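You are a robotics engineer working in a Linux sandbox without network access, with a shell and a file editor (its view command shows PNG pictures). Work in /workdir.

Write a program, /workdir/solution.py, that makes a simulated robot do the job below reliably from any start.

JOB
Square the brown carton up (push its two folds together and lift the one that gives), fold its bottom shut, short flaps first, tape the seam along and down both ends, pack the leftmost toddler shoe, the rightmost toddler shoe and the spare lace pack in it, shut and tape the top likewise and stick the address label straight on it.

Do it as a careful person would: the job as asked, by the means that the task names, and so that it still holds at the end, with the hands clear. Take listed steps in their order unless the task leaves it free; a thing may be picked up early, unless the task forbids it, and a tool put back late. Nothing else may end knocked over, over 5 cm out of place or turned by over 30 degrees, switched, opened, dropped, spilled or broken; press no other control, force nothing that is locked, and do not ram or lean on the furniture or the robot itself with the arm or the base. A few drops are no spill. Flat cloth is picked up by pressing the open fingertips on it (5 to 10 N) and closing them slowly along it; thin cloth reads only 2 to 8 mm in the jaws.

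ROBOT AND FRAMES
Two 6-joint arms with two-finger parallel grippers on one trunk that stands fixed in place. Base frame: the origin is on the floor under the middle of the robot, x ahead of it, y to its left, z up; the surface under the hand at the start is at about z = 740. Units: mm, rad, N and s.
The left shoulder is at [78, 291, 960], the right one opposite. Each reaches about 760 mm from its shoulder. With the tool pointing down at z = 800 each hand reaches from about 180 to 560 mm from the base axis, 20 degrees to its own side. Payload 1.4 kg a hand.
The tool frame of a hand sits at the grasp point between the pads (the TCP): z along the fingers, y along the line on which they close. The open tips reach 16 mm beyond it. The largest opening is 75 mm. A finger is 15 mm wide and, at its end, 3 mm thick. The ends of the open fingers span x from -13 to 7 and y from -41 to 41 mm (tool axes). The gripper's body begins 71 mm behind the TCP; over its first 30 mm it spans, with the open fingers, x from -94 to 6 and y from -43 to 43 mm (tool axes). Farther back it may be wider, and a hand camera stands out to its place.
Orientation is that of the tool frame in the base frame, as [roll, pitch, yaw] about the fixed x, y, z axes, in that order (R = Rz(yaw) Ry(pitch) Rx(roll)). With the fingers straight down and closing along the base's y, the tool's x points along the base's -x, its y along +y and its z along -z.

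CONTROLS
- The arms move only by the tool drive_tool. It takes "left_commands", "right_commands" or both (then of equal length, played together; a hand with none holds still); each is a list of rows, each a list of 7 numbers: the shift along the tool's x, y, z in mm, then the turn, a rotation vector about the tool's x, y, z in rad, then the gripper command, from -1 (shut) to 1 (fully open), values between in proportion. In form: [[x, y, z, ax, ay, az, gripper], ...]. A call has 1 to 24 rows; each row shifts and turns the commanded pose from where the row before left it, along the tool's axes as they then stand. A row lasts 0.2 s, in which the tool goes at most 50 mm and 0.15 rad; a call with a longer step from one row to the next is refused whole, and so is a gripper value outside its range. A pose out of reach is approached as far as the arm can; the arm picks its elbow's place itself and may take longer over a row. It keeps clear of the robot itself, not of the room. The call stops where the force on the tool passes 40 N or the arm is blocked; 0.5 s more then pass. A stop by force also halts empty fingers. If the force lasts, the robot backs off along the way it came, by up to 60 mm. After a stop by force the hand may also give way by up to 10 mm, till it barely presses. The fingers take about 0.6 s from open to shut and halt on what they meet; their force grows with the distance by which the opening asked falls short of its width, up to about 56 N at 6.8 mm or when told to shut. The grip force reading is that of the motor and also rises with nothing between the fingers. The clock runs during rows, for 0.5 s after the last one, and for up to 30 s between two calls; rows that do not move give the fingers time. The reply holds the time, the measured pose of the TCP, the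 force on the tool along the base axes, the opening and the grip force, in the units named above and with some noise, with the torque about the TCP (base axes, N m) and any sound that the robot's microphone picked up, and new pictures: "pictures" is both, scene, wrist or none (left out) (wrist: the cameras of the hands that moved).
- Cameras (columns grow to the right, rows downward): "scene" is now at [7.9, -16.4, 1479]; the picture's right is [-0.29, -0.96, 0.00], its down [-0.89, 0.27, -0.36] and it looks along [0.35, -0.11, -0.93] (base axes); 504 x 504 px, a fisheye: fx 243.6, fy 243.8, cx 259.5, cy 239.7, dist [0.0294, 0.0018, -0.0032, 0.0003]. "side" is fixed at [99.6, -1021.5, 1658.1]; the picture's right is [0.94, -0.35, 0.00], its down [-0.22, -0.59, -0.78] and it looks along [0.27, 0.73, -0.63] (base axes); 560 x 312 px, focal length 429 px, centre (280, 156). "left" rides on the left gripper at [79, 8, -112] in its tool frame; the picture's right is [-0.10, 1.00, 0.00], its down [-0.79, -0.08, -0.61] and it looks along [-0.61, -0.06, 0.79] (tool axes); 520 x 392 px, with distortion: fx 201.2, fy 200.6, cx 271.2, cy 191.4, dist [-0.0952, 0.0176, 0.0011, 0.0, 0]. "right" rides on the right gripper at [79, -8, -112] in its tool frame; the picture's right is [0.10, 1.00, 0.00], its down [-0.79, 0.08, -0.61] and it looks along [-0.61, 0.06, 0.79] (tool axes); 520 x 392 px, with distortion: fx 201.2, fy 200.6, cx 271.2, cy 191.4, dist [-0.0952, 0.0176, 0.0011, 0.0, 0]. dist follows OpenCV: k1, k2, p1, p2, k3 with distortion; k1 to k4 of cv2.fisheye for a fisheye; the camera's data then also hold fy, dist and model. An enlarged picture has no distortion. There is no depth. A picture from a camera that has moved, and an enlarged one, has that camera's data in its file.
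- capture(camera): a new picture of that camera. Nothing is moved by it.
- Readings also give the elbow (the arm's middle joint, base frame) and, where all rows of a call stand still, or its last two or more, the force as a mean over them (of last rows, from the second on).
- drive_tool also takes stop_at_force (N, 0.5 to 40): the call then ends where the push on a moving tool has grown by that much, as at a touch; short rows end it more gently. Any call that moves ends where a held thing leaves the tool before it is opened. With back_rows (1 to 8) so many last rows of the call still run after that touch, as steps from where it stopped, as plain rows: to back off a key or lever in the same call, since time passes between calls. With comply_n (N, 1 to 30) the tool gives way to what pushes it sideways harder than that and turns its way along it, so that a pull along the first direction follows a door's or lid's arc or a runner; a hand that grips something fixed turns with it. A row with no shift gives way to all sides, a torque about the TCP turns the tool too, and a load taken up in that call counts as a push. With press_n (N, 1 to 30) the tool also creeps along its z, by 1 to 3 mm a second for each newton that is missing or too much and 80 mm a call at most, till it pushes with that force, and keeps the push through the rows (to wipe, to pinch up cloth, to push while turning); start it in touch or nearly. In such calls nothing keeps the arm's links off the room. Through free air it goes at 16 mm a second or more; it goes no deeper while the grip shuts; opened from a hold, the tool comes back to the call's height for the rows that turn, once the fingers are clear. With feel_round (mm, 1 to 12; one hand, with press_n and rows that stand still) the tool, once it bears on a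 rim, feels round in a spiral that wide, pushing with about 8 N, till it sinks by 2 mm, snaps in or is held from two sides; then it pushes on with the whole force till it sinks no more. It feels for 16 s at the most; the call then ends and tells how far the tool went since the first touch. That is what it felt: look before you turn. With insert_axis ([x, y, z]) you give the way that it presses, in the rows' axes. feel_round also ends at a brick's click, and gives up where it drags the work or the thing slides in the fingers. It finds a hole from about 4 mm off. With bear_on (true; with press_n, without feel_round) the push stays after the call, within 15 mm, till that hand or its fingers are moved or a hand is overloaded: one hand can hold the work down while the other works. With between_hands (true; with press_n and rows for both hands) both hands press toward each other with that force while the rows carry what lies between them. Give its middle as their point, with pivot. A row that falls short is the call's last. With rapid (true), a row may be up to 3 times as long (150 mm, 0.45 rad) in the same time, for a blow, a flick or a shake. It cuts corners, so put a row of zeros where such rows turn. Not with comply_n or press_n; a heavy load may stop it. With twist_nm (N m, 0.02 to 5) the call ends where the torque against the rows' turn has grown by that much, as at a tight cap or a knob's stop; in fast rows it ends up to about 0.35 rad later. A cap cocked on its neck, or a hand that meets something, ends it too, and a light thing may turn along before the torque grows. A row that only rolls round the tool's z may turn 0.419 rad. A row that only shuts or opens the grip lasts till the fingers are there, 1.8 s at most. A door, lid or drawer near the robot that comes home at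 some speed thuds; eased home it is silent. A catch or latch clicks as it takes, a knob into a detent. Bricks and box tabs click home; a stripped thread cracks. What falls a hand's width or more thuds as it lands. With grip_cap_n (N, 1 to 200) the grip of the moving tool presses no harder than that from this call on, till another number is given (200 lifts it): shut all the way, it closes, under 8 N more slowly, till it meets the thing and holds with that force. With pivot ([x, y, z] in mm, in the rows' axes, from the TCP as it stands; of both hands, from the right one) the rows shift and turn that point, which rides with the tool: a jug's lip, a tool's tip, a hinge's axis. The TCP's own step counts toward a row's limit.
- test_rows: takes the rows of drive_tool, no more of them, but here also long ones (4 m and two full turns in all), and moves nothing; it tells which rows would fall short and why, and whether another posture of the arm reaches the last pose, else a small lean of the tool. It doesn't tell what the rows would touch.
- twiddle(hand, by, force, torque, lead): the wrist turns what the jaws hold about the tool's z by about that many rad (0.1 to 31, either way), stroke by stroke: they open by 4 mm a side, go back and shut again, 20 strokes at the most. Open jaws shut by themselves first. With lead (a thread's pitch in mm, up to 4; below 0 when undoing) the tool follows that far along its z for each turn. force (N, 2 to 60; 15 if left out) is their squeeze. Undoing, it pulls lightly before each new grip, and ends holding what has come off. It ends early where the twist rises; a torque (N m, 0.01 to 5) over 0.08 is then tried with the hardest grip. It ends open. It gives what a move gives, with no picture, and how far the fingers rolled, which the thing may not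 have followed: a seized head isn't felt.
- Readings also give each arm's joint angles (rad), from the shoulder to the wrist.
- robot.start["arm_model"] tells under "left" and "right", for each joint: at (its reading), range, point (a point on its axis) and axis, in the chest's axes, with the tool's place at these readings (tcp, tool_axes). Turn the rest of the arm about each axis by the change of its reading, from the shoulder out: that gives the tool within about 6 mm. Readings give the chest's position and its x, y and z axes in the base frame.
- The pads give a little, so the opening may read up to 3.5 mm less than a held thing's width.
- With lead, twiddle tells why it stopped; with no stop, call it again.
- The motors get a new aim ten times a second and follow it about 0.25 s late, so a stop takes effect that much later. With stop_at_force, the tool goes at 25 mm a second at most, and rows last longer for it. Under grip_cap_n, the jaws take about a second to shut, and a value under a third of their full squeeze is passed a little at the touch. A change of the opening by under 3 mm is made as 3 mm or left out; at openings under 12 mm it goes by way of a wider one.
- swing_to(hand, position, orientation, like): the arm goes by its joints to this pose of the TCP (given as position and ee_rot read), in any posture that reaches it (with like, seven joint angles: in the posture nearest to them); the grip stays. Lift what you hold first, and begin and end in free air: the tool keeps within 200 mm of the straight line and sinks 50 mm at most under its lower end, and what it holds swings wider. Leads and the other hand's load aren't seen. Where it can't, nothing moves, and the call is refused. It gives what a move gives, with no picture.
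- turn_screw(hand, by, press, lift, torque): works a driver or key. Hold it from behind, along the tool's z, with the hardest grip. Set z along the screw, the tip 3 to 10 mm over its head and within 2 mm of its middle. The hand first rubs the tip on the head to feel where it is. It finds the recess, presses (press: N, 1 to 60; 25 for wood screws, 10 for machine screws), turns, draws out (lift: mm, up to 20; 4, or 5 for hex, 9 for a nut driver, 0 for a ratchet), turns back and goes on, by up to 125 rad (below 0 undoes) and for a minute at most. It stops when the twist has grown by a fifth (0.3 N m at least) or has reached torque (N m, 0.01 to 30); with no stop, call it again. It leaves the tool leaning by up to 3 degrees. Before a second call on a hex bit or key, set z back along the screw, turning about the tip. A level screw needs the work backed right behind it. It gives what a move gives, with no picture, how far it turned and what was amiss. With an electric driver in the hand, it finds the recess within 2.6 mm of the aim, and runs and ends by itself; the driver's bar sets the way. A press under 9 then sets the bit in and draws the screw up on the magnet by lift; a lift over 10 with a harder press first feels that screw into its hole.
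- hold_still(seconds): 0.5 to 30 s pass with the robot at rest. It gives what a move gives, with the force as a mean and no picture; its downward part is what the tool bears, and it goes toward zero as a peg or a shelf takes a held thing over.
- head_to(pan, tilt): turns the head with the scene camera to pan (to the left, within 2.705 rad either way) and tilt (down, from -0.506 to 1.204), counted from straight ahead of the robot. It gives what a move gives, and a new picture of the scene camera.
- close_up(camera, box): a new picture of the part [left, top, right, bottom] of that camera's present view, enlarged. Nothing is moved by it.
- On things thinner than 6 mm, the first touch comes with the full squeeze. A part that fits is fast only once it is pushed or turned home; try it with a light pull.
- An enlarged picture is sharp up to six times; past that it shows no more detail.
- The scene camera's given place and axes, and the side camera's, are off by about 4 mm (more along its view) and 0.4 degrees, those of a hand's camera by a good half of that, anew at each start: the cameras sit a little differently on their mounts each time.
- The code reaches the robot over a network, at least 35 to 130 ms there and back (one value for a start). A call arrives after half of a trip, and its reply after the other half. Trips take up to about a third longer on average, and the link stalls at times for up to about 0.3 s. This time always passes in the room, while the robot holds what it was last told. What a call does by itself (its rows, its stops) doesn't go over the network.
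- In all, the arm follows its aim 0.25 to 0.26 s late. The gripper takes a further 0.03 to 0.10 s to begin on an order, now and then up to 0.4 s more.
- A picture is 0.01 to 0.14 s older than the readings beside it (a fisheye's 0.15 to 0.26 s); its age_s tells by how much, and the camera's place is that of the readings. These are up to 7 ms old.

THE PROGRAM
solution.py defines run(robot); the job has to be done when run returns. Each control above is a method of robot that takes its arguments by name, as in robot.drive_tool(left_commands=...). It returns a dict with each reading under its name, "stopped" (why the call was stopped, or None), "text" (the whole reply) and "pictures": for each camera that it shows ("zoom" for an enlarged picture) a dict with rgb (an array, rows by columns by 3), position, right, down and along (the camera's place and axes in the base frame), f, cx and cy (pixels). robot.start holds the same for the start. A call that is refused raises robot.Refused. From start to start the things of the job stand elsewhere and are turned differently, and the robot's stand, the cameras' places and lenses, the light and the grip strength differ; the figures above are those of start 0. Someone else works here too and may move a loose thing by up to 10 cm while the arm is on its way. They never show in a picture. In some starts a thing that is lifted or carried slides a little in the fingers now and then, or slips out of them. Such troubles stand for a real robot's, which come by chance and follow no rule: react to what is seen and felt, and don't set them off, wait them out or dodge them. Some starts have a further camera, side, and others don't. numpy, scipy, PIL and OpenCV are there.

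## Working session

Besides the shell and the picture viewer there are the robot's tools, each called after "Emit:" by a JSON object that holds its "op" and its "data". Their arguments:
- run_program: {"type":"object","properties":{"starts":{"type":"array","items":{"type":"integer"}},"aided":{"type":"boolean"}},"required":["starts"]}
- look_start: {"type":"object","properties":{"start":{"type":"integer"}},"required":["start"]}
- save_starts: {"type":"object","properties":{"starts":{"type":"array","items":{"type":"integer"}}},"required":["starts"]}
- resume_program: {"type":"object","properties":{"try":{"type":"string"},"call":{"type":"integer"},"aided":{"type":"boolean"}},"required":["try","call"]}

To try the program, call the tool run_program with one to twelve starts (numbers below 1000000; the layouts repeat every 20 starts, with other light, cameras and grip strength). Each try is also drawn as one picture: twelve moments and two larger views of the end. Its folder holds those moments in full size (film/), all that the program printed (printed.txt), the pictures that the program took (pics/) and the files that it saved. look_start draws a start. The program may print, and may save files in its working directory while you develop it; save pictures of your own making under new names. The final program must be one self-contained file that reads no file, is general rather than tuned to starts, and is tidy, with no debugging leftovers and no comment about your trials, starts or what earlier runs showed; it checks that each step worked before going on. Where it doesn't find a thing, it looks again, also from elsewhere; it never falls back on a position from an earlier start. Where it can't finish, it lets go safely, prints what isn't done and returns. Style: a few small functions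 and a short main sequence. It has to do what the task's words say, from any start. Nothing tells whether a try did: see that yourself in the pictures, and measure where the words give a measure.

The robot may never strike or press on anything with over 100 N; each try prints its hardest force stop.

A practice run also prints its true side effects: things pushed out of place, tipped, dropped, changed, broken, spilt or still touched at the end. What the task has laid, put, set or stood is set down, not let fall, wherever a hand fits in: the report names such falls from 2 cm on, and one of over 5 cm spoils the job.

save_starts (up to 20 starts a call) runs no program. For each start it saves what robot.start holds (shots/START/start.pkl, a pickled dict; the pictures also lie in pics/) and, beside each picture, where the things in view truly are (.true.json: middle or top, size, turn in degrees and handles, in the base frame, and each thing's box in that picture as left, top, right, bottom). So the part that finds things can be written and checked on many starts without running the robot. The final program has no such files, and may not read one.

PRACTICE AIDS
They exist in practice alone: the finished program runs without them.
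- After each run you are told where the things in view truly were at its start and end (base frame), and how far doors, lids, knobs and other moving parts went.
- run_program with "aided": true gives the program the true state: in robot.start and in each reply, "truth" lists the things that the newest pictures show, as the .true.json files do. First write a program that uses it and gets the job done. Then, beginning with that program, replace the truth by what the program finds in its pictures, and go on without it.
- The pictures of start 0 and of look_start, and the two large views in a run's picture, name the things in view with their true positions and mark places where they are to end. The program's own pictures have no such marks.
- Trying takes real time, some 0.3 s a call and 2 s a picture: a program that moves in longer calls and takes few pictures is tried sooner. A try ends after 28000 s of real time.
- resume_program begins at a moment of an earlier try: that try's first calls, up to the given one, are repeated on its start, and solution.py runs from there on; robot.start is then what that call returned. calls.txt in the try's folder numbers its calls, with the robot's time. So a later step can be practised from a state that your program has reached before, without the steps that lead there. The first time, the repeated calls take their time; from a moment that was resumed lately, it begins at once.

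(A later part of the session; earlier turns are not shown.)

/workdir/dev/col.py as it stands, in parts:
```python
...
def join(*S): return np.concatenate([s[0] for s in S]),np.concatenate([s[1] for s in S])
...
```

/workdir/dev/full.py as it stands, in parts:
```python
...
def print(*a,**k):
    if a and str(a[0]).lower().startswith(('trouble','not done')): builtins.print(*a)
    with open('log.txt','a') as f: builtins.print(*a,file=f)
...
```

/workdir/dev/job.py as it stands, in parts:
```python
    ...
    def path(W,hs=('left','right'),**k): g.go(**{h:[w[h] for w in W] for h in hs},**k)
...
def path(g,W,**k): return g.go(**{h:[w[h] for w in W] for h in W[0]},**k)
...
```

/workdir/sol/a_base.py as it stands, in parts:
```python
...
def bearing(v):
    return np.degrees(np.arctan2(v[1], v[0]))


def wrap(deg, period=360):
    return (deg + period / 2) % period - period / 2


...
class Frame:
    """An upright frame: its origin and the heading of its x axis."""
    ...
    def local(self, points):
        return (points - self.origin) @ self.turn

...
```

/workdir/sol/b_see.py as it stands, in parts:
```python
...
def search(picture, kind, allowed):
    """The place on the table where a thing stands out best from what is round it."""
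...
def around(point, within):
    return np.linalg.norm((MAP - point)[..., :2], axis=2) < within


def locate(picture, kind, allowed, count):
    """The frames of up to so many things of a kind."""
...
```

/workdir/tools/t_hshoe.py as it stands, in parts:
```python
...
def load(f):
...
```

```bash
cd /workdir; cat dev/full.py dev/stub.py dev/harness.py tools/build.py tools/e
```

```text
from harness import *
import time
from t_carton import loadpic
NAMES={'shoe':('toddler shoe',90),'lace pack':('spare lace pack',0),'label':('address label',90),'tape gun':('red tape gun',0)}
def true_box(truth,z):
    T={t['name']:t for t in truth or []}; C={}; A=[]; B=[]
    g=lambda n:T.get('brown carton'+n)
    ax=[vec(*g(' %s wall'%n)['axis']) for n in('right','back','left') if g(' %s wall'%n)]
    ax=unit(np.mean(ax,0)) if ax else -X if z==ON_SIDE else Z*np.sign(z-830)
    for n,L,k,h in(('front',A,1,51),('right',B,1,46.6),('back',A,-1,51),('left',B,-1,46.6)):
        w=g('' if n=='front' else ' %s wall'%n)
        for e,sg in(('bottom',1),('top',-1)):
            f=g(' %s %s flap'%(n,e))
            if f: L.append(-k*sg*vec(*f['axis'])); C[n]=vec(*f['pivot'])-sg*h*ax
        if w:
            C[n]=vec(*w['centre'])
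            if 'pivot' in w and not L: L.append(k*unit(C[n]-w['pivot']))
    if not C or not(A or B): return None
    a=unit(C['right']-C['left']) if 'left' in C and 'right' in C else unit(np.mean(A,0)) if A else np.cross(np.mean(B,0),ax)
    b=unit(C['back']-C['front']) if 'back' in C and 'front' in C else unit(np.mean(B,0)) if B else np.cross(ax,a)
    c=np.mean([C[n]-o for n,o in(('right',121*a),('left',-121*a),('back',86*b),('front',-86*b)) if n in C],0)
    now={''.join(w[0] for w in n.split()[2:4]):t['now'] for n,t in sorted(T.items()) if 'now' in t and 'flap' in n}
    return dict(c=c,a=a,b=b,ax=ax,now=now)
def box_text(t): return '(%.0f,%.0f,%.0f,%.0f) th%.0f '%(*t['c'],wrap(bearing(t['a'])+60,180)-60,np.degrees(np.arccos(t['a']@t['b'])))+' '.join('%s%.0f'%kv for kv in t['now'].items() if abs(kv[1])>3.5)
class Dev2(Dev):
    def __init__(s,robot):
        s.tap=Tap(robot); s.arms=Arms(s.tap); s.v={}; S.seen=s.seen; S.spy=s.spy; s.said=None
        if robot.start['time']==0: s.eyes=Eyes(s.arms); return
        s.eyes=Eyes.__new__(Eyes); s.eyes.arms=s.arms; s.eyes.tables={h:[Picture(loadpic('/workdir/runs/093_start23/pics/000_%s.png'%h)).table_colour(MAP[105:205, 90:240])]*7 for h in SIDE}
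        for f in sorted(glob.glob('/workdir/runs/*/ck_*.pkl'),key=os.path.getmtime)[::-1]:
            with open(f,'rb') as h:
                d=key(robot.start)-pickle.load(h)
                if -3<d[0]<9 and abs(d[1:]).max()<4:
                    s.tap.n,s.arms.left,s.arms.right,e,s.v=pickle.load(h); s.eyes.__dict__.update(e); WALLS[:]=[e['corner']] if 'corner' in e else []; print('resumed',f[14:]); return
        raise SystemExit('no checkpoint')
    def keep(s,tag,**more):
        r=s.tap.pic
        pickle.dump(dict(pic=next(iter(r['pictures'].values())),truth=r.get('truth'),arms={h:(s.arms[h].tcp,s.arms[h].turn,s.arms[h].opening) for h in SIDE},ride={h:(s.arms[h].angles,s.arms[h].flaws,s.eyes.errors[h],s.eyes.tables[h]) for h in SIDE},**more),open('d_%03d_%s.pkl'%(s.tap.n,tag.replace(' ','')),'wb'))
    def seen(s,name,p,F,score,match):
        T=s.tap.pic.get('truth') or []; q='' if score>.7 and match>(.8 if name=='carton' else .65) else ' q%.2f/%.2f'%(score,match); cam=next(iter(s.tap.pic['pictures']))[0]
        if name=='carton':
            t=true_box(T,F.origin[2]); s.keep('box',**(t or {}))
            if not t: print('   box?',show(F),F.flaps.round(),q); return
            e=-F.local(t['c'])[:2]; da=wrap(F.deg-bearing(t['a']),180); txt=box_text(t)+(' ERR %s %.0f'%(e.round(),da) if abs(e).max()>6 or abs(da)>2 else '')+q
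            if txt!=s.said: print('   box',txt)
            s.said=txt
        elif name=='near': s.keep('near'); print('   near',F.round(),'%.2f'%match)
        elif name=='roller':
            g=[t for t in T if t['name']=='red tape gun']; A=s.arms.right; G=A.turn@GUN_GRASP.T; r=F
            if g:
                c,h=vec(*g[0]['centre']),vec(*g[0]['handles'][0]); u=unit(h-c); v=unit(np.cross(G[:,2],u)); u0=unit(vec(-93.3,-17.4,0)); r=c+u*(ROLLER@u0)+v*(ROLLER@np.cross(Z,u0))
            s.keep('roller',p=r); print('   roller off %.0f err %.0f m%.2f'%((F-A.place(in_hand(ROLLER)))@G[:,2],(F-r)@G[:,2],match))
        else:
            s.keep(name,F=(*F.origin,F.deg)); n,o=NAMES.get(name,(None,0)); L=[t for t in T if t['name']==n]
            if not L: q and print('  ',cam,name,show(F),q); return
            t=min(L,key=lambda t:np.hypot(*F.local(vec(*t['centre']))[:2])); e=vec(*-F.local(vec(*t['centre']))[:2],wrap(F.deg-t['yaw']-o,180))
            if cam!='z' or q or abs(e).max()>10: print('  ',cam,name,'err',e.round(),q)
    def spy(s,tag):
        if tag in('left','right'): s.tap.capture(camera=tag); s.keep(tag); return
        if not s.eyes.box: return
        s.eyes.look(s.eyes.box.origin+30*Z,75); T=s.tap.pic.get('truth'); t=true_box(T,s.eyes.box.origin[2]); s.keep('spy',**(t or {}))
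        if not t: return
        if tag=='packed':
            F=Frame(*t['c'],wrap(bearing(t['a'])+60,180)-60); print('    in box',[(*F.local(vec(*x['centre'])).round().astype(int).tolist(),x['tilt']) for x in T if x['name'] in('toddler shoe','spare lace pack')])
        elif tag=='turn': print('    > c',t['c'].round(),'phi %.0f'%np.degrees(np.arctan2(-t['a'][2],t['a']@heading(-50))),'b %.0f'%(57*t['b'][2]))
        elif tag=='label':
            F=Frame(*t['c'],wrap(bearing(t['a'])+60,180)-60); print('    label',[(*F.local(vec(*x['centre'])).round().astype(int).tolist(),round(wrap(x['yaw']+90-F.deg,180)),x['tilt'],x['foot_top_z']) for x in T if x['name']=='address label'])
        else: print('    >',box_text(t))
def go(robot,until=99,tries=1):
    d=go1(robot,until,tries); d.eyes.box and d.spy('end'); return d
def go1(robot,until=99,tries=1):
    d=Dev2(robot)
    for i in range(d.v.get('next',0),min(len(STEPS),until+1)):
        try: STEPS[i][1](d.arms,d.eyes,*STEPS[i][2:]) if tries==1 else attempt(d.arms,d.eyes,*STEPS[i][1:])
        except Trouble as t: print('TROUBLE',t); return d
        d.v['next']=i+1; d.mark('%d%s'%(i,STEPS[i][1].__name__))
    return d
import builtins,harness
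def print(*a,**k):
    if a and str(a[0]).lower().startswith(('trouble','not done')): builtins.print(*a)
    with open('log.txt','a') as f: builtins.print(*a,file=f)
def hush(): S.print=harness.print=print; S.log=lambda *a:print('#',*a)
if 'solution.py' not in os.listdir('.') or os.getcwd()=='/workdir': print=builtins.print
else: hush()
import sys; sys.path.insert(0,'/workdir/dev')
from full import *
def run(robot): go(robot,tries=3)
"dev only: loads sol/*.py into one namespace, adds checkpoints and truth eyes"
import sys,glob,pickle,json,os,types
sys.path.insert(0,'/workdir/dev'); sys.path.insert(0,'/workdir/tools')
import numpy as np
np.set_printoptions(precision=1,suppress=True,linewidth=200)
S=types.ModuleType('S'); sys.modules['S']=S
for f in sorted(glob.glob('/workdir/sol/*.py')): exec(compile(open(f).read(),f,'exec'),S.__dict__)
from S import *
import cv2
LAY=pickle.load(open('/workdir/looks/layouts.pkl','rb'))
def things(k):
    L=LAY[k]; fl=Frame(*L['flat'][0][:2],740,L['flat'][0][2]); R=[('shoe',s,(54,143,63)) for s in L['shoes']]+[('pack',L['pack'][0],(75,45,28))]
    R+=[('gun',L['gun'][0] if L['gun'] else (*fl.at(vec(365,177,0))[:2],fl.deg+180),(307,125,58))]
    l=L['label'][0]; R+=[('feeder',(*(vec(*l[:2],0)+27*heading(l[2]+90))[:2],l[2]),(120,118,75))]
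    lf=[o for o in L['other'] if 'leaflet' in o[0]]
    if lf: R+=[('leaflet',lf[0][1],(420,193,265))]
    elif k in(0,2,4,5,7,8,11,17): R+=[('leaflet',(*fl.at(vec(0,429,0))[:2],fl.deg),(420,193,265))]
    return R
class Tap:
    "counts calls, keeps checkpoints"
    def __init__(s,robot): s.r=robot; s.start=robot.start; s.Refused=robot.Refused; s.n=0; s.last=robot.start; s.truth=robot.start.get('truth')
    def __getattr__(s,name):
        def f(**k):
            r=getattr(s.r,name)(**k); s.n+=1
            if 'left_position' in r: s.last=r
            if 'truth' in r: s.truth=r['truth']
            if r.get('pictures'): s.pic=r
            if name=='drive_tool':
                x=[l for l in r['text'].split('\n') if l and not l.startswith(('stops so','time','left_','right_','chest','head pan','left joints','right joints'))]
                if x and x[0].replace(', rip','')!='heard: rip': print('   !',s.n,' '.join(x)[:150])
            return r
        return f
def slack(hand, goal):
    q = inverse(hand, goal.point - goal.turn @ goal.at, goal.turn)
    return min((q - LOW).min(), (HIGH - q).min())
def key(r): return np.r_[r['time'],r['left_position'],r['right_position']]
class Dev:
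    def __init__(s,robot,Eyes=None):
        s.tap=Tap(robot); s.arms=Arms(s.tap); s.eyes=(Eyes or TruthEyes)(s.arms); s.v={}
        if robot.start['time']>0:
            for f in sorted(glob.glob('/workdir/runs/*/ck_*.pkl'),key=os.path.getmtime)[::-1]:
                with open(f,'rb') as h:
                    k=pickle.load(h); d=key(robot.start)-k
                    if -.1<d[0]<9 and abs(d[1:]).max()<3:
                        s.tap.n,s.arms.left,s.arms.right,e,s.v=pickle.load(h); s.eyes.__dict__.update(e); print('resumed',f[9:]); break
            else: raise SystemExit('no checkpoint')
    def mark(s,name):
        with open(f'ck_{name}.pkl','wb') as h:
            pickle.dump(key(s.tap.last),h); pickle.dump((s.tap.n,s.arms.left,s.arms.right,{k:v for k,v in s.eyes.__dict__.items() if k not in('arms','r')},s.v),h)
        print('== %s: call %d t%d'%(name,s.tap.n,s.tap.last['time']))
    def show(s,tag=''):
        print('  ',tag,*['| %s miss%s w%.0f'%(h[0],s.arms[h].miss().round().astype(int),s.arms[h].opening) for h in SIDE])
    def zoom(s,cam,P,half):
        from cam import Cam
        try: c=Cam(s.tap.capture(camera=cam)['pictures'][cam])
        except s.tap.Refused: cam='scene'; c=Cam(s.tap.capture(camera=cam)['pictures'][cam])
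        u,v=c.project(np.array(P,float)); H,W=c.rgb.shape[:2]; a=half;b=half*H/W
        u=np.clip(u,a,W-a);v=np.clip(v,b,H-b)
        return s.tap.close_up(camera=cam,box=[int(x) for x in(u-a,v-b,u+a,v+b)])
def show(F): return '(%.0f,%.0f,%.0f,%.0f)'%(*F.origin,F.deg)
class TruthEyes:
    def __init__(s,arms): s.arms=arms; s.k=None
    def layout(s,k):
        s.k=k; m=np.ones((300,400),'uint8')
        for n,p,sz in things(k):
            P=Frame(*p[:2],0,p[2]).at(np.array([(i*sz[0]/2,j*sz[1]/2,0) for i,j in((1,1),(1,-1),(-1,-1),(-1,1))]))
            if n=='gun': P=Frame(*p[:2],0,p[2]).at(np.c_[[(-153,-30),(-153,-5),(-20,-5),(-10,45),(35,63),(80,45),(95,0),(135,-20),(153,-45),(150,-62),(90,-62),(-20,-32)],np.zeros(12)])
            cv2.fillPoly(m,[((P[:,1::-1]+[1000,200])/4).round().astype('int32')],0)
        s.map=4*(cv2.distanceTransform(m,cv2.DIST_L2,5)-cv2.distanceTransform(1-m,cv2.DIST_L2,5))
    def room(s,P): i=((P[...,:2]+[200,1000])/4).round().astype(int); return s.map[i[...,0],i[...,1]].min(-1)
    def zoom(s,P,half):
        u,v=np.clip(s.head.pixels(P),half,504-half)
        return s.arms.robot.close_up(camera='scene',box=[int(x) for x in(u-half,v-half,u+half,v+half)])
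    def keep(s,tag,r,**more):
        pickle.dump(dict(pic=next(iter(r['pictures'].values())),truth=r['truth'],arms={h:(s.arms[h].tcp,s.arms[h].turn,s.arms[h].opening) for h in SIDE},**more),open('d_%03d_%s.pkl'%(s.arms.robot.n,tag),'wb'))
    def truth(s,P=None,half=90):
        s.r=s.zoom(P,half) if P is not None else s.arms.robot.capture(camera='scene')
        s.T=s.r['truth']; return {t['name']:t for t in s.T}
    def survey(s):
        s.head=Picture(s.arms.call('head_to',pan=-.3,tilt=1.1)['pictures']['scene']); f=s.flat()
        s.layout(int(np.argmin([f.apart(Frame(*L['flat'][0][:2],740,L['flat'][0][2])) for L in LAY])))
        for P in((520,180),(520,-200),(300,-520)): s.keep('survey',s.zoom(vec(*P,740),100))
    def flat(s):
        T=s.truth(); T.update(s.truth(vec(350,-180,740),110)); w,k=[(T['brown carton %s wall'%n],k) for n,k in(('right',-120),('left',120),('back',-85)) if 'brown carton %s wall'%n in T][0]
        a=np.cross(Z,w['axis']); a*=-np.sign(a[1]); f=Frame(*(vec(*w['centre'])+k*a)[:2],740,bearing(a)); print('   flat',show(f)); s.keep('flat',s.r,frame=(*f.origin,f.deg)); return f
    def carton(s,guess=None):
        T=s.truth(guess.origin if guess else vec(330,-220,828),90); C={}; A=[]; B=[]
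        g=lambda n:T.get('brown carton'+n)
        ax=[vec(*g(' %s wall'%n)['axis']) for n in('right','back','left') if g(' %s wall'%n)]
        ax=unit(np.mean(ax,0)) if ax else -X if guess is None else Z*np.sign(guess.origin[2]-830)
        for n,L,k,h in(('front',A,1,51),('right',B,1,46.6),('back',A,-1,51),('left',B,-1,46.6)):
            w=g('' if n=='front' else ' %s wall'%n)
            for e,sg in(('bottom',1),('top',-1)):
                f=g(' %s %s flap'%(n,e))
                if f: L.append(-k*sg*vec(*f['axis'])); C[n]=vec(*f['pivot'])-sg*h*ax
            if w:
                C[n]=vec(*w['centre'])
                if 'pivot' in w and not L: L.append(k*unit(C[n]-w['pivot']))
        if not C: print('   box hidden'); return guess
        a=unit(C['right']-C['left']) if 'left' in C and 'right' in C else unit(np.mean(A,0)) if A else np.cross(ax,np.mean(B,0))
        b=unit(C['back']-C['front']) if 'back' in C and 'front' in C else unit(np.mean(B,0)) if B else np.cross(a,ax)
        c=np.mean([C[n]-o for n,o in(('right',120*a),('left',-120*a),('back',85*b),('front',-85*b)) if n in C],0); F=Frame(*c,wrap(bearing(a)+55,180)-55)
        s.now={''.join(w[0] for w in n.split()[2:]):t['now'] for n,t in sorted(T.items()) if 'now' in t and 'carton' in n}
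        s.keep('box',s.r,c=c,a=a,b=b,ax=ax)
        print('   box',show(F),'th%.0f'%np.degrees(np.arccos(a@b)),' '.join('%s%.0f'%(k[:2],v) for k,v in s.now.items() if abs(v)>2.5 and k[1]!='w')); return F
    def roller(s):
        g=s.truth(s.arms.right.place(in_hand(vec(60,-10,20))),60).get('red tape gun'); c,h=vec(*g['centre']),vec(*g['handles'][0]); G=s.arms.right.turn@GUN_GRASP.T; u=unit(h-c); v=unit(np.cross(G[:,2],u)); u0=unit(vec(-93.3,-17.4,0))
        p=c+u*(ROLLER@u0)+v*(ROLLER@np.cross(Z,u0)); s.keep('roller',s.r,p=p)
        return p
def truly(r):
    T={t['name']:t for t in r.arms.robot.capture(camera='scene').get('truth',[])}; g=T.get('red tape gun')
    if not g: return ''
    c,h=vec(*g['centre']),vec(*g['handles'][0]); A=r.arms.right; G=A.turn@GUN_GRASP.T; u=unit(h-c); v=unit(np.cross(G[:,2],u)); u0=unit(vec(-93.3,-17.4,0)); p=c+u*(ROLLER@u0)+v*(ROLLER@np.cross(Z,u0))
    e=np.degrees(np.cross(G@u0,u))@G
    return '| true %d %d %d dh %d %d %d rot %.1f %.1f'%(*r.box.local(p).round(),*((h-A.place(in_hand(vec(-93.3,-17.4,0))))@G).round(),e[1],e[2])
S.truly=lambda r:''
"join sol/*.py into one file without the dev calls"
import ast,glob,re,sys
src=''.join(open(f).read() for f in sorted(glob.glob('/workdir/sol/*.py'))); L=src.split('\n'); drop=set()
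for n in ast.walk(ast.parse(src)):
    if isinstance(n,ast.FunctionDef) and n.name in('spy','seen','log'): drop|=set(range(n.lineno-1,n.end_lineno))
    if isinstance(n,ast.Expr) and isinstance(n.value,ast.Call) and isinstance(n.value.func,ast.Name):
        f=n.value.func.id
        if f in('spy','seen','log') or f=='print' and L[n.lineno-1].strip().startswith('print(" '): drop|=set(range(n.lineno-1,n.end_lineno))
out=re.sub(r'\n{4,}','\n\n\n','\n'.join(l for i,l in enumerate(L) if i not in drop)).rstrip()+'\n'; ast.parse(out)
open(sys.argv[1] if len(sys.argv)>1 else '/workdir/solution.py','w').write(out); print(len(out.split('\n')),'lines')
#!/bin/bash
cd /workdir; (echo "from ed import *"; cat) > /tmp/e.py; PYTHONPATH=tools:$PYTHONPATH python3 /tmp/e.py && python3 tools/lint.py
```

```bash
cd /workdir; cat tools/ed.py tools/t_all.py dev/mock.py dev/col.py tools/t_hshoe.py tools/t_wshoe.py
```

```text
import re
def sub(f,a,b):
    f='/workdir/'+f; s=open(f).read(); assert s.count(a)>=1,(f,a); open(f,'w').write(s.replace(a,b))
def fn(f,name,new):
    "replace a top-level def"
    import re
    f='/workdir/'+f; s=open(f).read(); m=re.search(r'^def %s\(.*?(?=^\S|\Z)'%name,s[:],re.S|re.M)
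    i=m.start(); j=re.compile(r'\n\n\n|\Z').search(s,i).start()
    open(f,'w').write(s[:i]+new.strip('\n')+s[j:] if new else s[:i]+s[j+3:])
A,B,C,D,T,P,G,H=['sol/'+x+'.py' for x in 'a_base b_see c_flat d_box e_tape f_pack g_label h_run'.split()]
def meth(f,name,new):
    f='/workdir/'+f; s=open(f).read(); m=re.search(r'^    def %s\('%name,s,re.M); i=m.start(); j=re.compile(r'\n\n    def |\n\n\n|\Z').search(s,i).start()
    open(f,'w').write(s[:i]+new.rstrip('\n')+s[j:] if new else s[:i-2]+s[j:])
"all steps on an ideal robot: leans and clearances. t_all.py steps|all layouts"
import sys; sys.path.insert(0,'/workdir/dev')
from mock import *
import io,contextlib
ROOMS=pickle.load(open('/workdir/looks/rooms.pkl','rb'))
_aim=Arm.aim; worst={}
def aim(s,g):
    r=_aim(s,g); tcp,turn=forward(s.hand,s.wish)[:2]; worst[s.hand[0]]=max(worst.get(s.hand[0],(0,)),(round(np.degrees(np.linalg.norm(turn_between(g.turn,turn)))),m.n-n0)); return r
Arm.aim=aim
stiff(); S.print=S.log=lambda *a,**k:None; Arm.strain=lambda s:NIL
def grip(s,h,j,most=200):
    s[h].jaw=j if j else 45 if most<99 else 22 if sys._getframe(1).f_code.co_name=='take_gun' else .3 if sys._getframe(1).f_code.co_name=='take_label' else 3; s.move({h:s[h].goal._replace(jaw=None)}); return s[h].jaw
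Arms.grip=grip
class ME(Eyes):
    def __init__(s,k):
        s.corner=Frame(*ROOMS[k]); WALLS[:]=[s.corner]; s.places={}; s.T=things(k); s.flaps=None
        if not any(t[0]=='leaflet' for t in s.T): s.T.append(('leaflet',(*s.corner.at((560 if k==13 else 618,-500,0))[:2],s.corner.deg-90),(420,193,265)))
        def fr(p,o=0): u=bearing(vec(*p[:2],0)-SHOULDER['left']); return Frame(*p[:2],740,u+wrap(p[2]+o-u,180))
        D={n:p for n,p,_ in s.T}; L=LAY[k]
        s.places={SHOE.name:sorted([fr(p,90) for p in L['shoes']],key=lambda f:-f.origin[1]),PACK.name:[fr(D['pack'])],LABEL.name:[fr(L['label'][0],90)],GUN.name:[Frame(*D['gun'][:2],740,wrap(D['gun'][2]))],FLAT.name:[Frame(*L['flat'][0][:2],740,L['flat'][0][2])]}
        g=s.places[GUN.name][0]; s.T=[t for t in s.T if t[0]!='gun']+[('gun',(*g.at((x,y,0))[:2],g.deg+d),sz) for x,y,d,sz in((35,10,0,(88,88,56)),(35,10,45,(88,88,56)),(-89,-17,0,(128,22,44)),(115,-45,0,(76,34,56)))]
        s.leaflet=np.zeros(MAP.shape[:2],'uint8'); cv2.fillConvexPoly(s.leaflet,cv2.convexHull(cells(Frame(*D['leaflet'][:2],740,D['leaflet'][2]).at(block(-210,210,-96,250,0,1)))),1); s.chart()
    def carton(s,f=None,**k): s.flaps=f or s.flaps; s.box.shear=0; s.box.flaps=vec(*s.flaps); return s.box
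    def carton_from(s,h): return s.box
    def label_from(s,h,l): return l
    def thing_from(s,h,k,t): return t
    def peek(s,*a): return s
    def tape_on(s,p): return float(p is LANE)
    def find(s,kind,*a): return s.places.get(kind.name) or [s.box.moved(0,-42,-TOP)]
S.look_for=lambda a,e,kind,n=1:e.places[kind.name][0]; S.locate=lambda e,kind,*a:e.places[kind.name]
_slide=S.slide_flat
def slide(a,f,end): _slide(a,f,end); e.places[FLAT.name]=[end]; notes.append(show(end))
S.slide_flat=slide
_fetch=S.fetch
def fetch_(a,e,kind): _fetch(a,e,kind); P=e.places[kind.name]; P[0]=Frame(*P[0].origin+45*unit((SHOULDER['left']-P[0].origin)*[1,1,0]),P[0].deg); notes.append('fetch')
S.fetch=fetch_
_steer=S.steer
def steer_(a,e,side,deg,spots): 
    c=e.carton; n=[0]
    def c2(f=None):
        n[0]+=1
        if n[0]>2: e.box=station(e,e.box.origin[2],spots)
        return c()
    e.carton=c2; r=_steer(a,e,side,deg,spots); del e.carton; return r
S.steer=steer_
def seam(arms,e,box):
    R=Roller(arms,box); R.hover(125); arms.move(*[R.goal(*a) for a in ((165,95,92),(163,0,92),(135,0,92),(135,70,92),(60,65,88))]); arms.move(straddle(box,35),side_hold(box,35),side_hold(box,0))
    arms.move(*[R.goal(*a) for a in ((20,65,74),(-20,65,60),(-65,65,41),(-110,65,22),(-140,40,18),(-140,3,27),(-140,3,58),(-160,3,38),(-170,90,38,NIL,-35))],speed=15); R.hover(100); arms.move(side_hold(box,60))
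S.tape_seam=seam
_lh=S.label_hold
def lh(*a): h=_lh(*a); notes.append(show(a[0])+str(tuple(h))+" "*k); return h
S.label_hold=lh
def surface(box,flaps):
    P=carton_shape(box.origin[2],0,flaps); u=np.linspace(0,1,25)[:,None,None]; v=np.linspace(0,1,15)[None,:,None]
    return box.at(np.concatenate([(p[0]+(p[6]-p[0])*u+(p[2]-p[0])*v).reshape(-1,3) for p in P]))
def watch(name):
    f=getattr(Arms,name)
    def g(s,step,*a,**k):
        i=len(m.log); r=f(s,step,*a,**k); fr=sys._getframe(1)
        if getattr(e,'box',None) and e.flaps:
            Q=surface(e.box,e.flaps)
            for h in step:
                d=[(np.linalg.norm(B[0][:,None]-Q,axis=2).min(1)-B[1]).min() for B in (balls(h,*P[h],J[h]) for n,P,J in m.log[i:])]
                if min(d)<(25 if name=='travel' else 8): near.append('%s:%d-%s-%s %d(%d..%d)'%(fr.f_code.co_name,fr.f_lineno,name,h[0],min(d),d[0],d[-1]))
        return r
    setattr(Arms,name,g)
near=[]
if os.environ.get('NEAR'): watch('travel'); watch('settle')
want=range(99) if sys.argv[1]=='all' else list(map(int,sys.argv[1].split(','))); said=set()
for k in map(int,sys.argv[2:]):
    m=Mock(); n0=0; e=ME(k); arms=Arms(m); e.arms=arms; rest_hands(arms)
    for i,(name,fn,*a) in enumerate(STEPS):
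        if i>max(want): break
        if min(want)>=20>i: e.box=station(e,ON_BOTTOM); e.places[SHOE.name]=e.places[PACK.name]=[]; e.chart(); continue
        worst.clear(); notes=[]; n0=m.n; m.log=[]
        try:
            if i in(1,2):
                for *eye,side in VIEWS[a[0]]: arms.move({a[0]:Goal(vec(*eye),tool(vec(360,-170,TABLE)-eye,heading(side))@spin(Y,22),75,NIL,HAND_CORNERS[0])},speed=45)
                arms.move({a[0]:REST[a[0]]})
            elif i: fn(arms,e,*a)
        except Trouble as x: print(k,i,name,'TROUBLE',x); break
        if i not in want or not i: continue
        T=[t for t in e.T if not(t[0] in('shoe','pack') and i>=12 or t[0]=='gun' and 'tape' in name or t[0]=='feeder' and i==20)]
        with contextlib.redirect_stdout(io.StringIO()): W=report(m,T)
        o=' '.join(notes[-1:]+[near.pop(0) for _ in near[:]]+['%s %d@%d'%(n,*v) for n,v in W.items() if v[0]<(0 if n in('ql','qr','mast','plate','hands') else -15 if 'shoe' in n else 8)]+['lean-%s %d@%d'%(h,*v) for h,v in worst.items() if v[0]>7])
        if o and (i,o) not in said: print('%d/%d'%(k,i),o,end=' | '); said.add((i,o))
    print()
"ideal robot: records every Goal passed to Arm.aim and checks sphere clearances"
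from harness import *
import col
NEED=np.full(64,30.); NEED[55:60]=(40,45,65,65,55)
class Refused(Exception): pass
class Mock:
    Refused=Refused
    def __init__(s):
        s.P={h:(vec(295,157*k,1000),HANGING.copy()) for h,k in SIDE.items()}; s.jaw={h:75. for h in SIDE}; s.n=0; s.rows=0; s.log=[]; s.start=s.reply()
    def reply(s):
        r=dict(time=0,text='',stopped=None,pictures={})
        for h,(p,R) in s.P.items(): r.update({h+'_position':p.tolist(),h+'_ee_rot':Rotation.from_matrix(R).as_euler('xyz').tolist(),h+'_grip_width':max(s.jaw[h],3),h+'_joint angles':[0]*7})
        return r
    def head_to(s,**k): return s.reply()
    def drive_tool(s,pictures=None,**k):
        s.n+=1; C={h:k[h+'_commands'] for h in SIDE if h+'_commands' in k}; n=len(next(iter(C.values()))); s.rows+=n
        for i in range(n):
            for h,c in C.items():
                r=np.array(c[i]); p,R=s.P[h]; assert np.linalg.norm(r[:3])<=50 and np.linalg.norm(r[3:6])<=.15 and abs(r[6])<=1,r
                s.P[h]=(p+R@r[:3],R@Rotation.from_rotvec(r[3:6]).as_matrix()); s.jaw[h]=(r[6]+1)*37.5
            s.log.append((s.n,dict(s.P),dict(s.jaw)))
        return s.reply()
def balls(h,p,R,o):
    B=col.balls(o); P=p+B[:,:3]@R.T; J=forward(h,inverse(h,p,R))[2]; t=np.linspace(0,1,6)[:,None]
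    return np.r_[P,J[1]+(J[2]-J[1])*t,J[2]+(J[3]-J[2])*t,[(J[3]+J[4])/2]],np.r_[B[:,3],[42]*6,[40]*6,35]
def stiff():
    "goals land exactly"
    S.STIFFNESS[:]=1e9; S.FRICTION[:]=0; Arm.learn=lambda *a,**k:None
def report(m,boxes=(),tag='',quiet=False):
    W={}
    def low(k,v,n):
        if v<W.get(k,(999,))[0]: W[k]=(v,n)
    for n,P,J in m.log:
        B={h:balls(h,*P[h],J[h]) for h in SIDE}; L=B['left']
        low('hands',col.apart((L[0],L[1]+NEED[-len(L[1]):]),B['right']),n)
        for h in SIDE:
            q=inverse(h,*P[h]); low('q'+h[0],100*min((q-LOW).min(),(HIGH-q).min()),n)
            low('mast',col.apart(B[h],col.MAST)-35,n); low('plate',col.gap((B[h][0][:-13],B[h][1][:-13]),col.PLATE),n)
            for name,p,sz in boxes: low(name,col.gap(B[h],(vec(*p[:2],740+sz[2]/2),spin(Z,p[2]),np.array(sz)/2)),n)
    if not quiet: print(tag,' '.join('%s %d@%d'%(k,*v) for k,v in W.items() if v[0]<25),'| calls',m.n,'rows',m.rows)
    m.log=[]; return W
def gunballs(p,R):
    G=R@GUN_GRASP.T; return col.gun_spheres(p+R@in_hand(ROLLER),G)
def wedge(Sp,p):
    "gap to the leaning leaflet"
    L=Frame(*p[:2],740,p[2]).local(Sp[0]); n=unit(vec(0,-265,150)); d=np.maximum.reduce([(L-vec(0,-96,0))@n,abs(L[:,0])-210,L[:,2]-265]); return (d-Sp[1]).min()
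def report(m,boxes=(),tag='',gun=False,box=None,lim=20):
    W={}
    def low(k,v,n):
        if v<W.get(k,(999,))[0]: W[k]=(v,n-m.log[0][0])
    for n,P,J in m.log:
        B={h:balls(h,*P[h],J[h]) for h in SIDE}; L=B['left']
        low('hands',col.apart((L[0],L[1]+NEED[-len(L[1]):]),B['right']),n)
        for h in SIDE: q=inverse(h,*P[h]); low('q'+h[0],100*min((q-LOW).min(),(HIGH-q).min())+13.5,n)
        if gun: B['gun']=gunballs(*P['right']); low('gun-left',col.apart(L,B['gun']),n); low('gun-table',(B['gun'][0][:,2]-B['gun'][1]).min()-740,n)
        for h,Sp in B.items():
            low('mast',col.apart(Sp,col.MAST)-35,n); low('plate',col.gap(Sp if h=='gun' else (Sp[0][:-13],Sp[1][:-13]),col.PLATE),n)
            for name,p,sz in boxes: low(h[0]+'-'+name,wedge(Sp,p) if name=='leaflet' else col.gap(Sp,(vec(*p[:2],740+sz[2]/2),spin(Z,p[2]),np.array(sz)/2)),n)
    print(tag,' '.join('%s %d@%d'%(k,*v) for k,v in W.items() if v[0]<lim))
    m.log=[]; return W
from rig import *
def balls(o=0):
    B=[]
    for z,x,r in((13,-3,3),(5,2,4),(5,-12,4),(-10,0,6),(-10,-25,6),(-30,-3,9),(-30,-25,9),(-30,-43,9),(-55,-7,13),(-55,-35,13),(-55,-62,13)):
        B+=[(x,s*min(o/2+r*.7,43-r),z,r) for s in(1,-1)]
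    B+=[(x,y,-86,15) for x in(-9,-32,-56,-79) for y in(-28,0,28)]
    B+=[(x,y,z,6) for x in(0,-44,-88) for y in(-38,38) for z in(-77,-96)]
    B+=[(-44,0,-125,32),(-44,0,-166,38),(79,0,-114,22),(45,0,-120,8),(15,0,-125,8)]
    return np.array(B,float)
def spheres(h,p,R,o=0,arm=True):
    B=balls(o); P=p+B[:,:3]@R.T; r=B[:,3]; q=ik(h,p,R)
    if arm and q is not None:
        J=fk(h,q,True)[2]; t=np.linspace(0,1,6)[:,None]
        P=np.r_[P,J[1]+(J[2]-J[1])*t,J[2]+(J[3]-J[2])*t,[(J[3]+J[4])/2]]; r=np.r_[r,[42]*6,[40]*6,35]
    return P,r
def gap(S,box):
    c,A,half=box; d=np.abs((S[0]-c)@A)-half
    return float((np.linalg.norm(np.maximum(d,0),axis=1)+np.minimum(d.max(1),0)-S[1]).min())
def apart(S,T): return float((np.linalg.norm(S[0][:,None]-T[0],axis=2)-S[1][:,None]-T[1]).min())
def flapbox(c,a,side,ang):
    "flap on top of a standing carton with wall centre c; side: outward unit vector"
    short=abs(side@a)>.7; H=c+side*(120 if short else 85)+Z*(46.6 if short else 51); k=np.radians(ang)
    d=Z*np.cos(k)-side*np.sin(k); n=side*np.cos(k)+Z*np.sin(k)
    return H+d*43+n*1.75,np.c_[d,n,np.cross(d,n)],V(43,1.75,82 if short else 118)
def wallbox(c,a,side):
    short=abs(side@a)>.7
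    return c+side*(121.75 if short else 86.75),np.c_[Z,side,np.cross(Z,side)],V(46.6 if short else 51,1.75,88 if short else 123)
PLATE=(V(45,0,835),np.eye(3),V(115,430,25))
def gun_spheres(roller,G):
    B=np.array([(x,-17.5,0,14) for x in range(-145,-20,25)]+[(35+30*np.cos(t),10+30*np.sin(t),0,30) for t in np.arange(6)*1.047]+[(100,-35,0,26),(141,-50,15,12),(141,-50,-15,12)],float)
    return roller+(B[:,:3]-V(141,-50,0))@G.T,B[:,3]
def join(*S): return np.concatenate([s[0] for s in S]),np.concatenate([s[1] for s in S])
MAST=(np.array([(-35,0,z) for z in range(860,1450,40)],float),np.full(15,20.))
"head and wrist views of shoes with truth"
from t_wshoe import *
import functools
@functools.lru_cache(None)
def state(run):
    with open(min(glob.glob(run+'/ck_*'),key=os.path.getmtime),'rb') as h: pickle.load(h); return pickle.load(h)[3]
def load(f):
    e=state(os.path.dirname(f)); p=wrist(f)
    if not p:
        d=pickle.load(open(f,'rb')); p=Picture(d['pic']); p.remount(e['errors']['scene']); p.balance(e['table']); p.d=d; p.head=True
    else: p.head=False
    p.e=e; p.T=[]
    for t in p.d['truth']:
        if t['name']=='toddler shoe' and t['centre'][2]<775: u=bearing(vec(*t['centre'])-SHOULDER['left']); p.T.append(Frame(*t['centre'][:2],740,u+wrap(t['yaw']+90-u,180)))
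    return p
def panel(p,layers,size=110):
    im=p.d['pic']['rgb'].copy(); u,v=np.mean([p.pixels(T.origin+25*Z) for T in p.T],0).astype(int); s=size//2 if p.head else size; u=np.clip(u,s,im.shape[1]-s); v=np.clip(v,s,im.shape[0]-s); O=[]
    for L in [(255*(im/255)**.7).astype('uint8')]+[np.dstack([(np.clip(l,-1,1)*120+128).astype('uint8')]*3) for l in layers]:
        c=cv2.resize(L[v-s:v+s,u-s:u+s],(300,300),interpolation=cv2.INTER_CUBIC)
        for T in p.T: cv2.polylines(c,[cv2.convexHull(((p.pixels(T.at(SHOE.shape[0]))+.5-(u-s,v-s))*150/s).astype('int32'))],True,(255,0,0))
        O.append(c)
    return np.vstack(O)
if __name__=='__main__':
    P=[load(f) for g in sys.argv[1:] for f in sorted(glob.glob('/workdir/runs/'+g))]
    Image.fromarray(np.hstack([panel(p,[like_shoe(p),p.light/60,p.warm/30]) for p in P])).save('/workdir/v/a.png')
"wrist views of things: picture, evidence"
import sys; sys.path.insert(0,'/workdir/dev')
from full import *
from PIL import Image
def wrist(f):
    d=pickle.load(open(f,'rb'))
    if 'dist' not in d['pic'] or 'model' in d['pic'] and d['pic']['model']=='fisheye': return
    if 'ride' not in d:
        with open(max(glob.glob(os.path.dirname(f)+'/ck_*'),key=os.path.getmtime),'rb') as h: pickle.load(h); _,l,r,e,_=pickle.load(h)
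        if not e.get('tables'): return
        d['ride']={a.hand:(inverse(a.hand,*d['arms'][a.hand][:2],a.flaws),a.flaws,e['errors'][a.hand],e['tables'][a.hand]) for a in(l,r)}
    h=min(SIDE,key=lambda h:np.linalg.norm(d['arms'][h][0]-d['pic']['position'])); p=Picture(d['pic']); q,fl,er,tb=d['ride'][h]; p.ride(h,q,fl,er); p.balance(np.median(tb,0)); p.hidden=p.light<-90; p.d=d; return p
if __name__=='__main__':
    O=[]
    for g in sys.argv[1:]:
      for f in sorted(glob.glob('/workdir/runs/'+g)):
        p=wrist(f)
        if not p: continue
        K=SHOE if 'shoe' in f else PACK; im=p.d['pic']['rgb'].copy()
        for t in p.d['truth']:
            if t['name']==NAMES[K.name][0]:
                m=p.cover([Frame(*t['centre'][:2],740,t['yaw']+NAMES[K.name][1]).at(K.shape[0])]); im[m>cv2.erode(m,np.ones((3,3)))]=(255,0,0)
        cv2.putText(im,f[23:-4],(0,14),0,.5,(255,255,0)); O.append(np.vstack([im,np.dstack([(p.judge(K.looks)*120+128).astype('uint8')]*3)[:280]]))
    Image.fromarray(np.hstack(O)).resize((min(1900,520*len(O)),int(672*min(1,1900/520/len(O))))).save('/workdir/v/a.png')
```

```bash
cd /workdir; ls runs/*/d_*_shoe.pkl | awk -F/ '{print $2}' | sort | uniq -c | awk '{printf "%s:%s ",$2,$1}'; python3 - <<'E'
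import pickle,numpy as np
L=pickle.load(open('/workdir/looks/layouts.pkl','rb'))
for k,l in enumerate(L):
    s=l['shoes']; print(k,[tuple(np.round(x).astype(int)) for x in s], round(np.hypot(s[0][0]-s[1][0],s[0][1]-s[1][1])) if len(s)>1 else '')
E
```

```text
082_start23:1 082_start28:1 082_start35:1 082_start40:1 083_start35:1 083_start37:1 083_start40:1 084_start22:1 084_start23:1 084_start26:3 084_start40:1 085_start42:1 085_start43:1 085_start46:1 085_start60:1 087_start21:1 087_start24:1 087_start27:1 087_start30:1 089_start21:1 089_start26:1 089_start3:1 089_start30:1 090_start3:2 091_start21:1 091_start22:1 091_start23:1 091_start30:1 093_start22:3 093_start23:4 093_start41:3 093_start44:1 097_start108:4 097_start109:1 097_start112:1 097_start113:1 098_start126:1 098_start128:1 098_start129:1 098_start132:1 099_start120:1 099_start121:1 099_start126:1 099_start132:1 100_start109:4 100_start113:3 100_start140:3 100_start146:3 101_start142:5 101_start149:25 101_start150:3 101_start152:28 101_start153:3 101_start166:3 0 [(np.int64(511), np.int64(138), np.int64(-123)), (np.int64(458), np.int64(65), np.int64(-129))] 90
1 [(np.int64(593), np.int64(121), np.int64(-120)), (np.int64(548), np.int64(36), np.int64(-142))] 96
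2 [(np.int64(526), np.int64(-23), np.int64(-140)), (np.int64(455), np.int64(-77), np.int64(-146))] 89
3 [(np.int64(570), np.int64(231), np.int64(-128)), (np.int64(501), np.int64(129), np.int64(-113))] 123
4 [(np.int64(625), np.int64(13), np.int64(-142)), (np.int64(551), np.int64(-38), np.int64(-148))] 90
5 [(np.int64(539), np.int64(-40), np.int64(-136)), (np.int64(471), np.int64(-98), np.int64(-142))] 89
6 [(np.int64(585), np.int64(53), np.int64(-135)), (np.int64(472), np.int64(11), np.int64(-118))] 121
7 [(np.int64(590), np.int64(62), np.int64(-132)), (np.int64(527), np.int64(-2), np.int64(-138))] 90
8 [(np.int64(606), np.int64(-82), np.int64(-146)), (np.int64(529), np.int64(-128), np.int64(-152))] 90
9 [(np.int64(691), np.int64(-25), np.int64(-150)), (np.int64(583), np.int64(-84), np.int64(-173))] 123
10 [(np.int64(574), np.int64(270), np.int64(-112)), (np.int64(498), np.int64(157), np.int64(-126))] 136
11 [(np.int64(616), np.int64(-38), np.int64(-144)), (np.int64(541), np.int64(-87), np.int64(-150))] 90
12 [(np.int64(754), np.int64(61), np.int64(-154)), (np.int64(647), np.int64(-16), np.int64(-147))] 132
13 [(np.int64(363), np.int64(347), np.int64(-113)), (np.int64(344), np.int64(223), np.int64(-93))] 125
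14 [(np.int64(419), np.int64(314), np.int64(-83)), (np.int64(484), np.int64(159), np.int64(-104))] 168
15 [(np.int64(592), np.int64(221), np.int64(-146)), (np.int64(578), np.int64(85), np.int64(-137))] 137
16 [(np.int64(535), np.int64(156), np.int64(-134)), (np.int64(468), np.int64(67), np.int64(-128))] 111
17 [(np.int64(548), np.int64(229), np.int64(-100)), (np.int64(527), np.int64(142), np.int64(-106))] 89
18 [(np.int64(492), np.int64(310), np.int64(-106)), (np.int64(450), np.int64(218), np.int64(-104))] 101
19 [(np.int64(498), np.int64(277), np.int64(-106)), (np.int64(561), np.int64(121), np.int64(-113))] 168
```

```bash
cd /workdir; cat > /tmp/t1.py <<'E'
import sys; sys.path.insert(0,'/workdir/tools')
from t_hshoe import *
S.seen=lambda *a:None
def frames(*v): return [Frame(x,y,TABLE,d) for x,y,d in np.reshape(v,(-1,3))]
def joint(p,kind,things,trust=0):
    v,m=p.fit(kind.looks,lambda *v:[f.at(q) for f in frames(*v) for q in kind.shape],np.ravel([(*t.origin[:2],t.deg) for t in things]),np.tile(vec(10,10,6),len(things)),trust=trust)
    return frames(*v),m
def coarse(p,kind,allowed,n):
    F=[]
    for _ in range(n):
        s,x,y,d=search(p,kind,allowed); u=bearing(vec(x,y,0)-SHOULDER['left']); t=Frame(x,y,TABLE,u+wrap(d-u,180)); t.score=s; F.append(t)
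        allowed=allowed&(np.linalg.norm(t.local(MAP)[...,:2]/[110,45],axis=2)>1)
    return F
def err(p,F):
    o=[]
    for f in F:
        t=min(p.T,key=lambda t:np.linalg.norm(t.origin-f.origin)); o.append('%3d%4d%4d'%(*t.local(f.origin)[:2].round(),wrap(f.deg-t.deg,180)))
    return ' ,'.join(o)
done=set()
for run in sorted(glob.glob('/workdir/runs/*'))[::-1]:
    fs=sorted(glob.glob(run+'/d_00?_shoe.pkl'))
    k=int(run.split('start')[1]) if 'start' in run else 0
    if not fs or k in done or not glob.glob(run+'/ck_*'): continue
    done.add(k)
    try: p=load(fs[0])
    except Exception as e: print(run,e); continue
    if len(p.T)<2: continue
    al=around(vec(450,-20,TABLE),500); A=locate(p,SHOE,al,2); C=coarse(p,SHOE,al,2); J,m=joint(p,SHOE,C,5)
    print('%3d L%2d'%(k,k%20),'| old',err(p,A),'| coarse',err(p,C),'%.2f %.2f'%(C[0].score,C[1].score),'| joint',err(p,J),'%.2f'%m,flush=True)
E
time python3 /tmp/t1.py
```

```text
166 L 6 | old  -3  -3   1 , -5  -7  -4 | coarse -11  -5  -2 , -8 -10   5 1.37 1.16 | joint  -5  -2   0 , -4  -5  -2 0.82
153 L13 | old  -2  -2   0 , -2  -5  -3 | coarse  -8  -4   4 , -4  -9  -7 1.40 1.18 | joint  -2  -2   0 , -2  -4  -4 0.83
152 L12 | old  -1  -3  -1 , -1  -4  -3 | coarse  -8 -13   7 ,  4   5 -25 1.17 1.12 | joint  -1  -3  -2 , -1  -4  -7 0.85
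150 L10 | old  -5  -7  -3 , -7  -7  -3 | coarse  -8 -12   6 ,-11 -11   2 1.17 1.14 | joint  -4  -7  -1 , -8  -6  -1 0.83
149 L 9 | old  -1  -4  -5 , -1  -4  -3 | coarse   0   1 -17 , -5 -14  10 1.12 1.12 | joint   0  -5  -5 , -1  -4  -1 0.86
142 L 2 | old   0  -3  -1 , -1  -4  -2 | coarse  -5  -5   5 , -6  -8   0 1.37 1.30 | joint  -2  -3   0 , -1  -4   0 0.86
146 L 6 | old  -6  -1   0 , -2  -4  -3 | coarse -11  -5  -2 , -8 -10   5 1.39 1.21 | joint  -3  -2  -1 , -4  -4  -3 0.83
140 L 0 | old  -3  -4  -1 , -4  -5  -1 | coarse  -7  -7  -1 , -8  -8   3 1.36 1.30 | joint  -3  -4  -1 , -4  -5  -1 0.87
113 L13 | old  -3  -3  -1 , 53 102  22 | coarse  -8  -7   3 , 40  92  13 1.37 1.07 | joint  -4  -5  -1 , 52 100  18 0.70
109 L 9 | old  -3  -2  -3 , -3  -3  -3 | coarse  -6  -9  10 , -1 -11   3 1.16 1.16 | joint  -2  -1   0 , -3  -3  -2 0.85
132 L12 | old   0  -1  -3 ,  0  -1  -5 | coarse  -6  -9   7 ,  5   9 -26 1.21 1.12 | joint   0  -1  -2 ,  0  -1  -7 0.87
126 L 6 | old  -3  -3  -2 , -2  -6  -4 | coarse -11  -5  -2 , -8 -10   5 1.39 1.19 | joint  -3  -3  -1 , -3  -5  -1 0.83
121 L 1 | old  -1  -5  -2 , -3  -5  -3 | coarse -11  -7   0 , -7  -9   2 1.19 1.06 | joint  -3  -5  -2 , -1  -5  -1 0.78
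120 L 0 | old  -3  -6  -2 , -2  -7  -3 | coarse -10 -10  -1 , -8  -8  -7 1.25 1.20 | joint  -2  -6  -4 , -4  -8  -2 0.84
129 L 9 | old  -3  -5  -4 , -1  -6  -6 | coarse -10 -16   0 , -6 -18  -7 1.10 1.08 | joint  -2  -5  -3 , -1  -6  -6 0.84
128 L 8 | old   0  -3  -1 , -2  -6  -3 | coarse  -4  -8   2 , -7  -7  -4 1.33 1.16 | joint   0  -4  -2 , -2  -5  -2 0.87
112 L12 | old  -2  -4  -3 , -2  -5  -5 | coarse  -8 -13   7 ,  4   5 -25 1.20 1.11 | joint  -3  -4  -3 , -2  -5  -7 0.87
108 L 8 | old   0  -2  -1 , -2  -3  -3 | coarse  -6  -3   2 , -5  -4  -3 1.34 1.15 | joint   0  -2   0 , -1  -3  -1 0.86
 44 L 4 | old  -6  -6  -5 , -6  -8  -4 | coarse -10 -12  -2 , -2  -5 -18 1.16 1.10 | joint  -6  -6  -5 , -7  -8  -5 0.85
 41 L 1 | old  -4  -5  -3 , -4  -4  -6 | coarse -11  -7   0 , -7  -9   2 1.10 1.07 | joint  -2  -5  -2 , -4  -4  -3 0.80
 23 L 3 | old  -2  -3  -2 , -3  -6  -7 | coarse  -8  -4   2 , -2   0 -22 1.25 1.12 | joint  -2  -3  -2 , -3  -6  -7 0.83
 22 L 2 | old  -2  -3   0 , -1  -6  -3 | coarse  -7  -9   5 , -6  -8   0 1.39 1.28 | joint  -2  -3   0 , -1  -5  -2 0.87
/workdir/runs/091_start30 'errors'
/workdir/runs/091_start21 'errors'
/workdir/runs/090_start3 'errors'
/workdir/runs/089_start26 'errors'
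/workdir/runs/087_start27 'errors'
/workdir/runs/087_start24 'errors'
/workdir/runs/085_start60 'errors'
/workdir/runs/085_start46 'errors'
/workdir/runs/085_start43 'errors'
/workdir/runs/085_start42 'errors'
/workdir/runs/084_start40 'errors'
/workdir/runs/083_start37 'errors'
/workdir/runs/083_start35 'errors'
/workdir/runs/082_start28 'errors'
real	0m9.885s
user	0m9.593s
sys	0m0.196s
```

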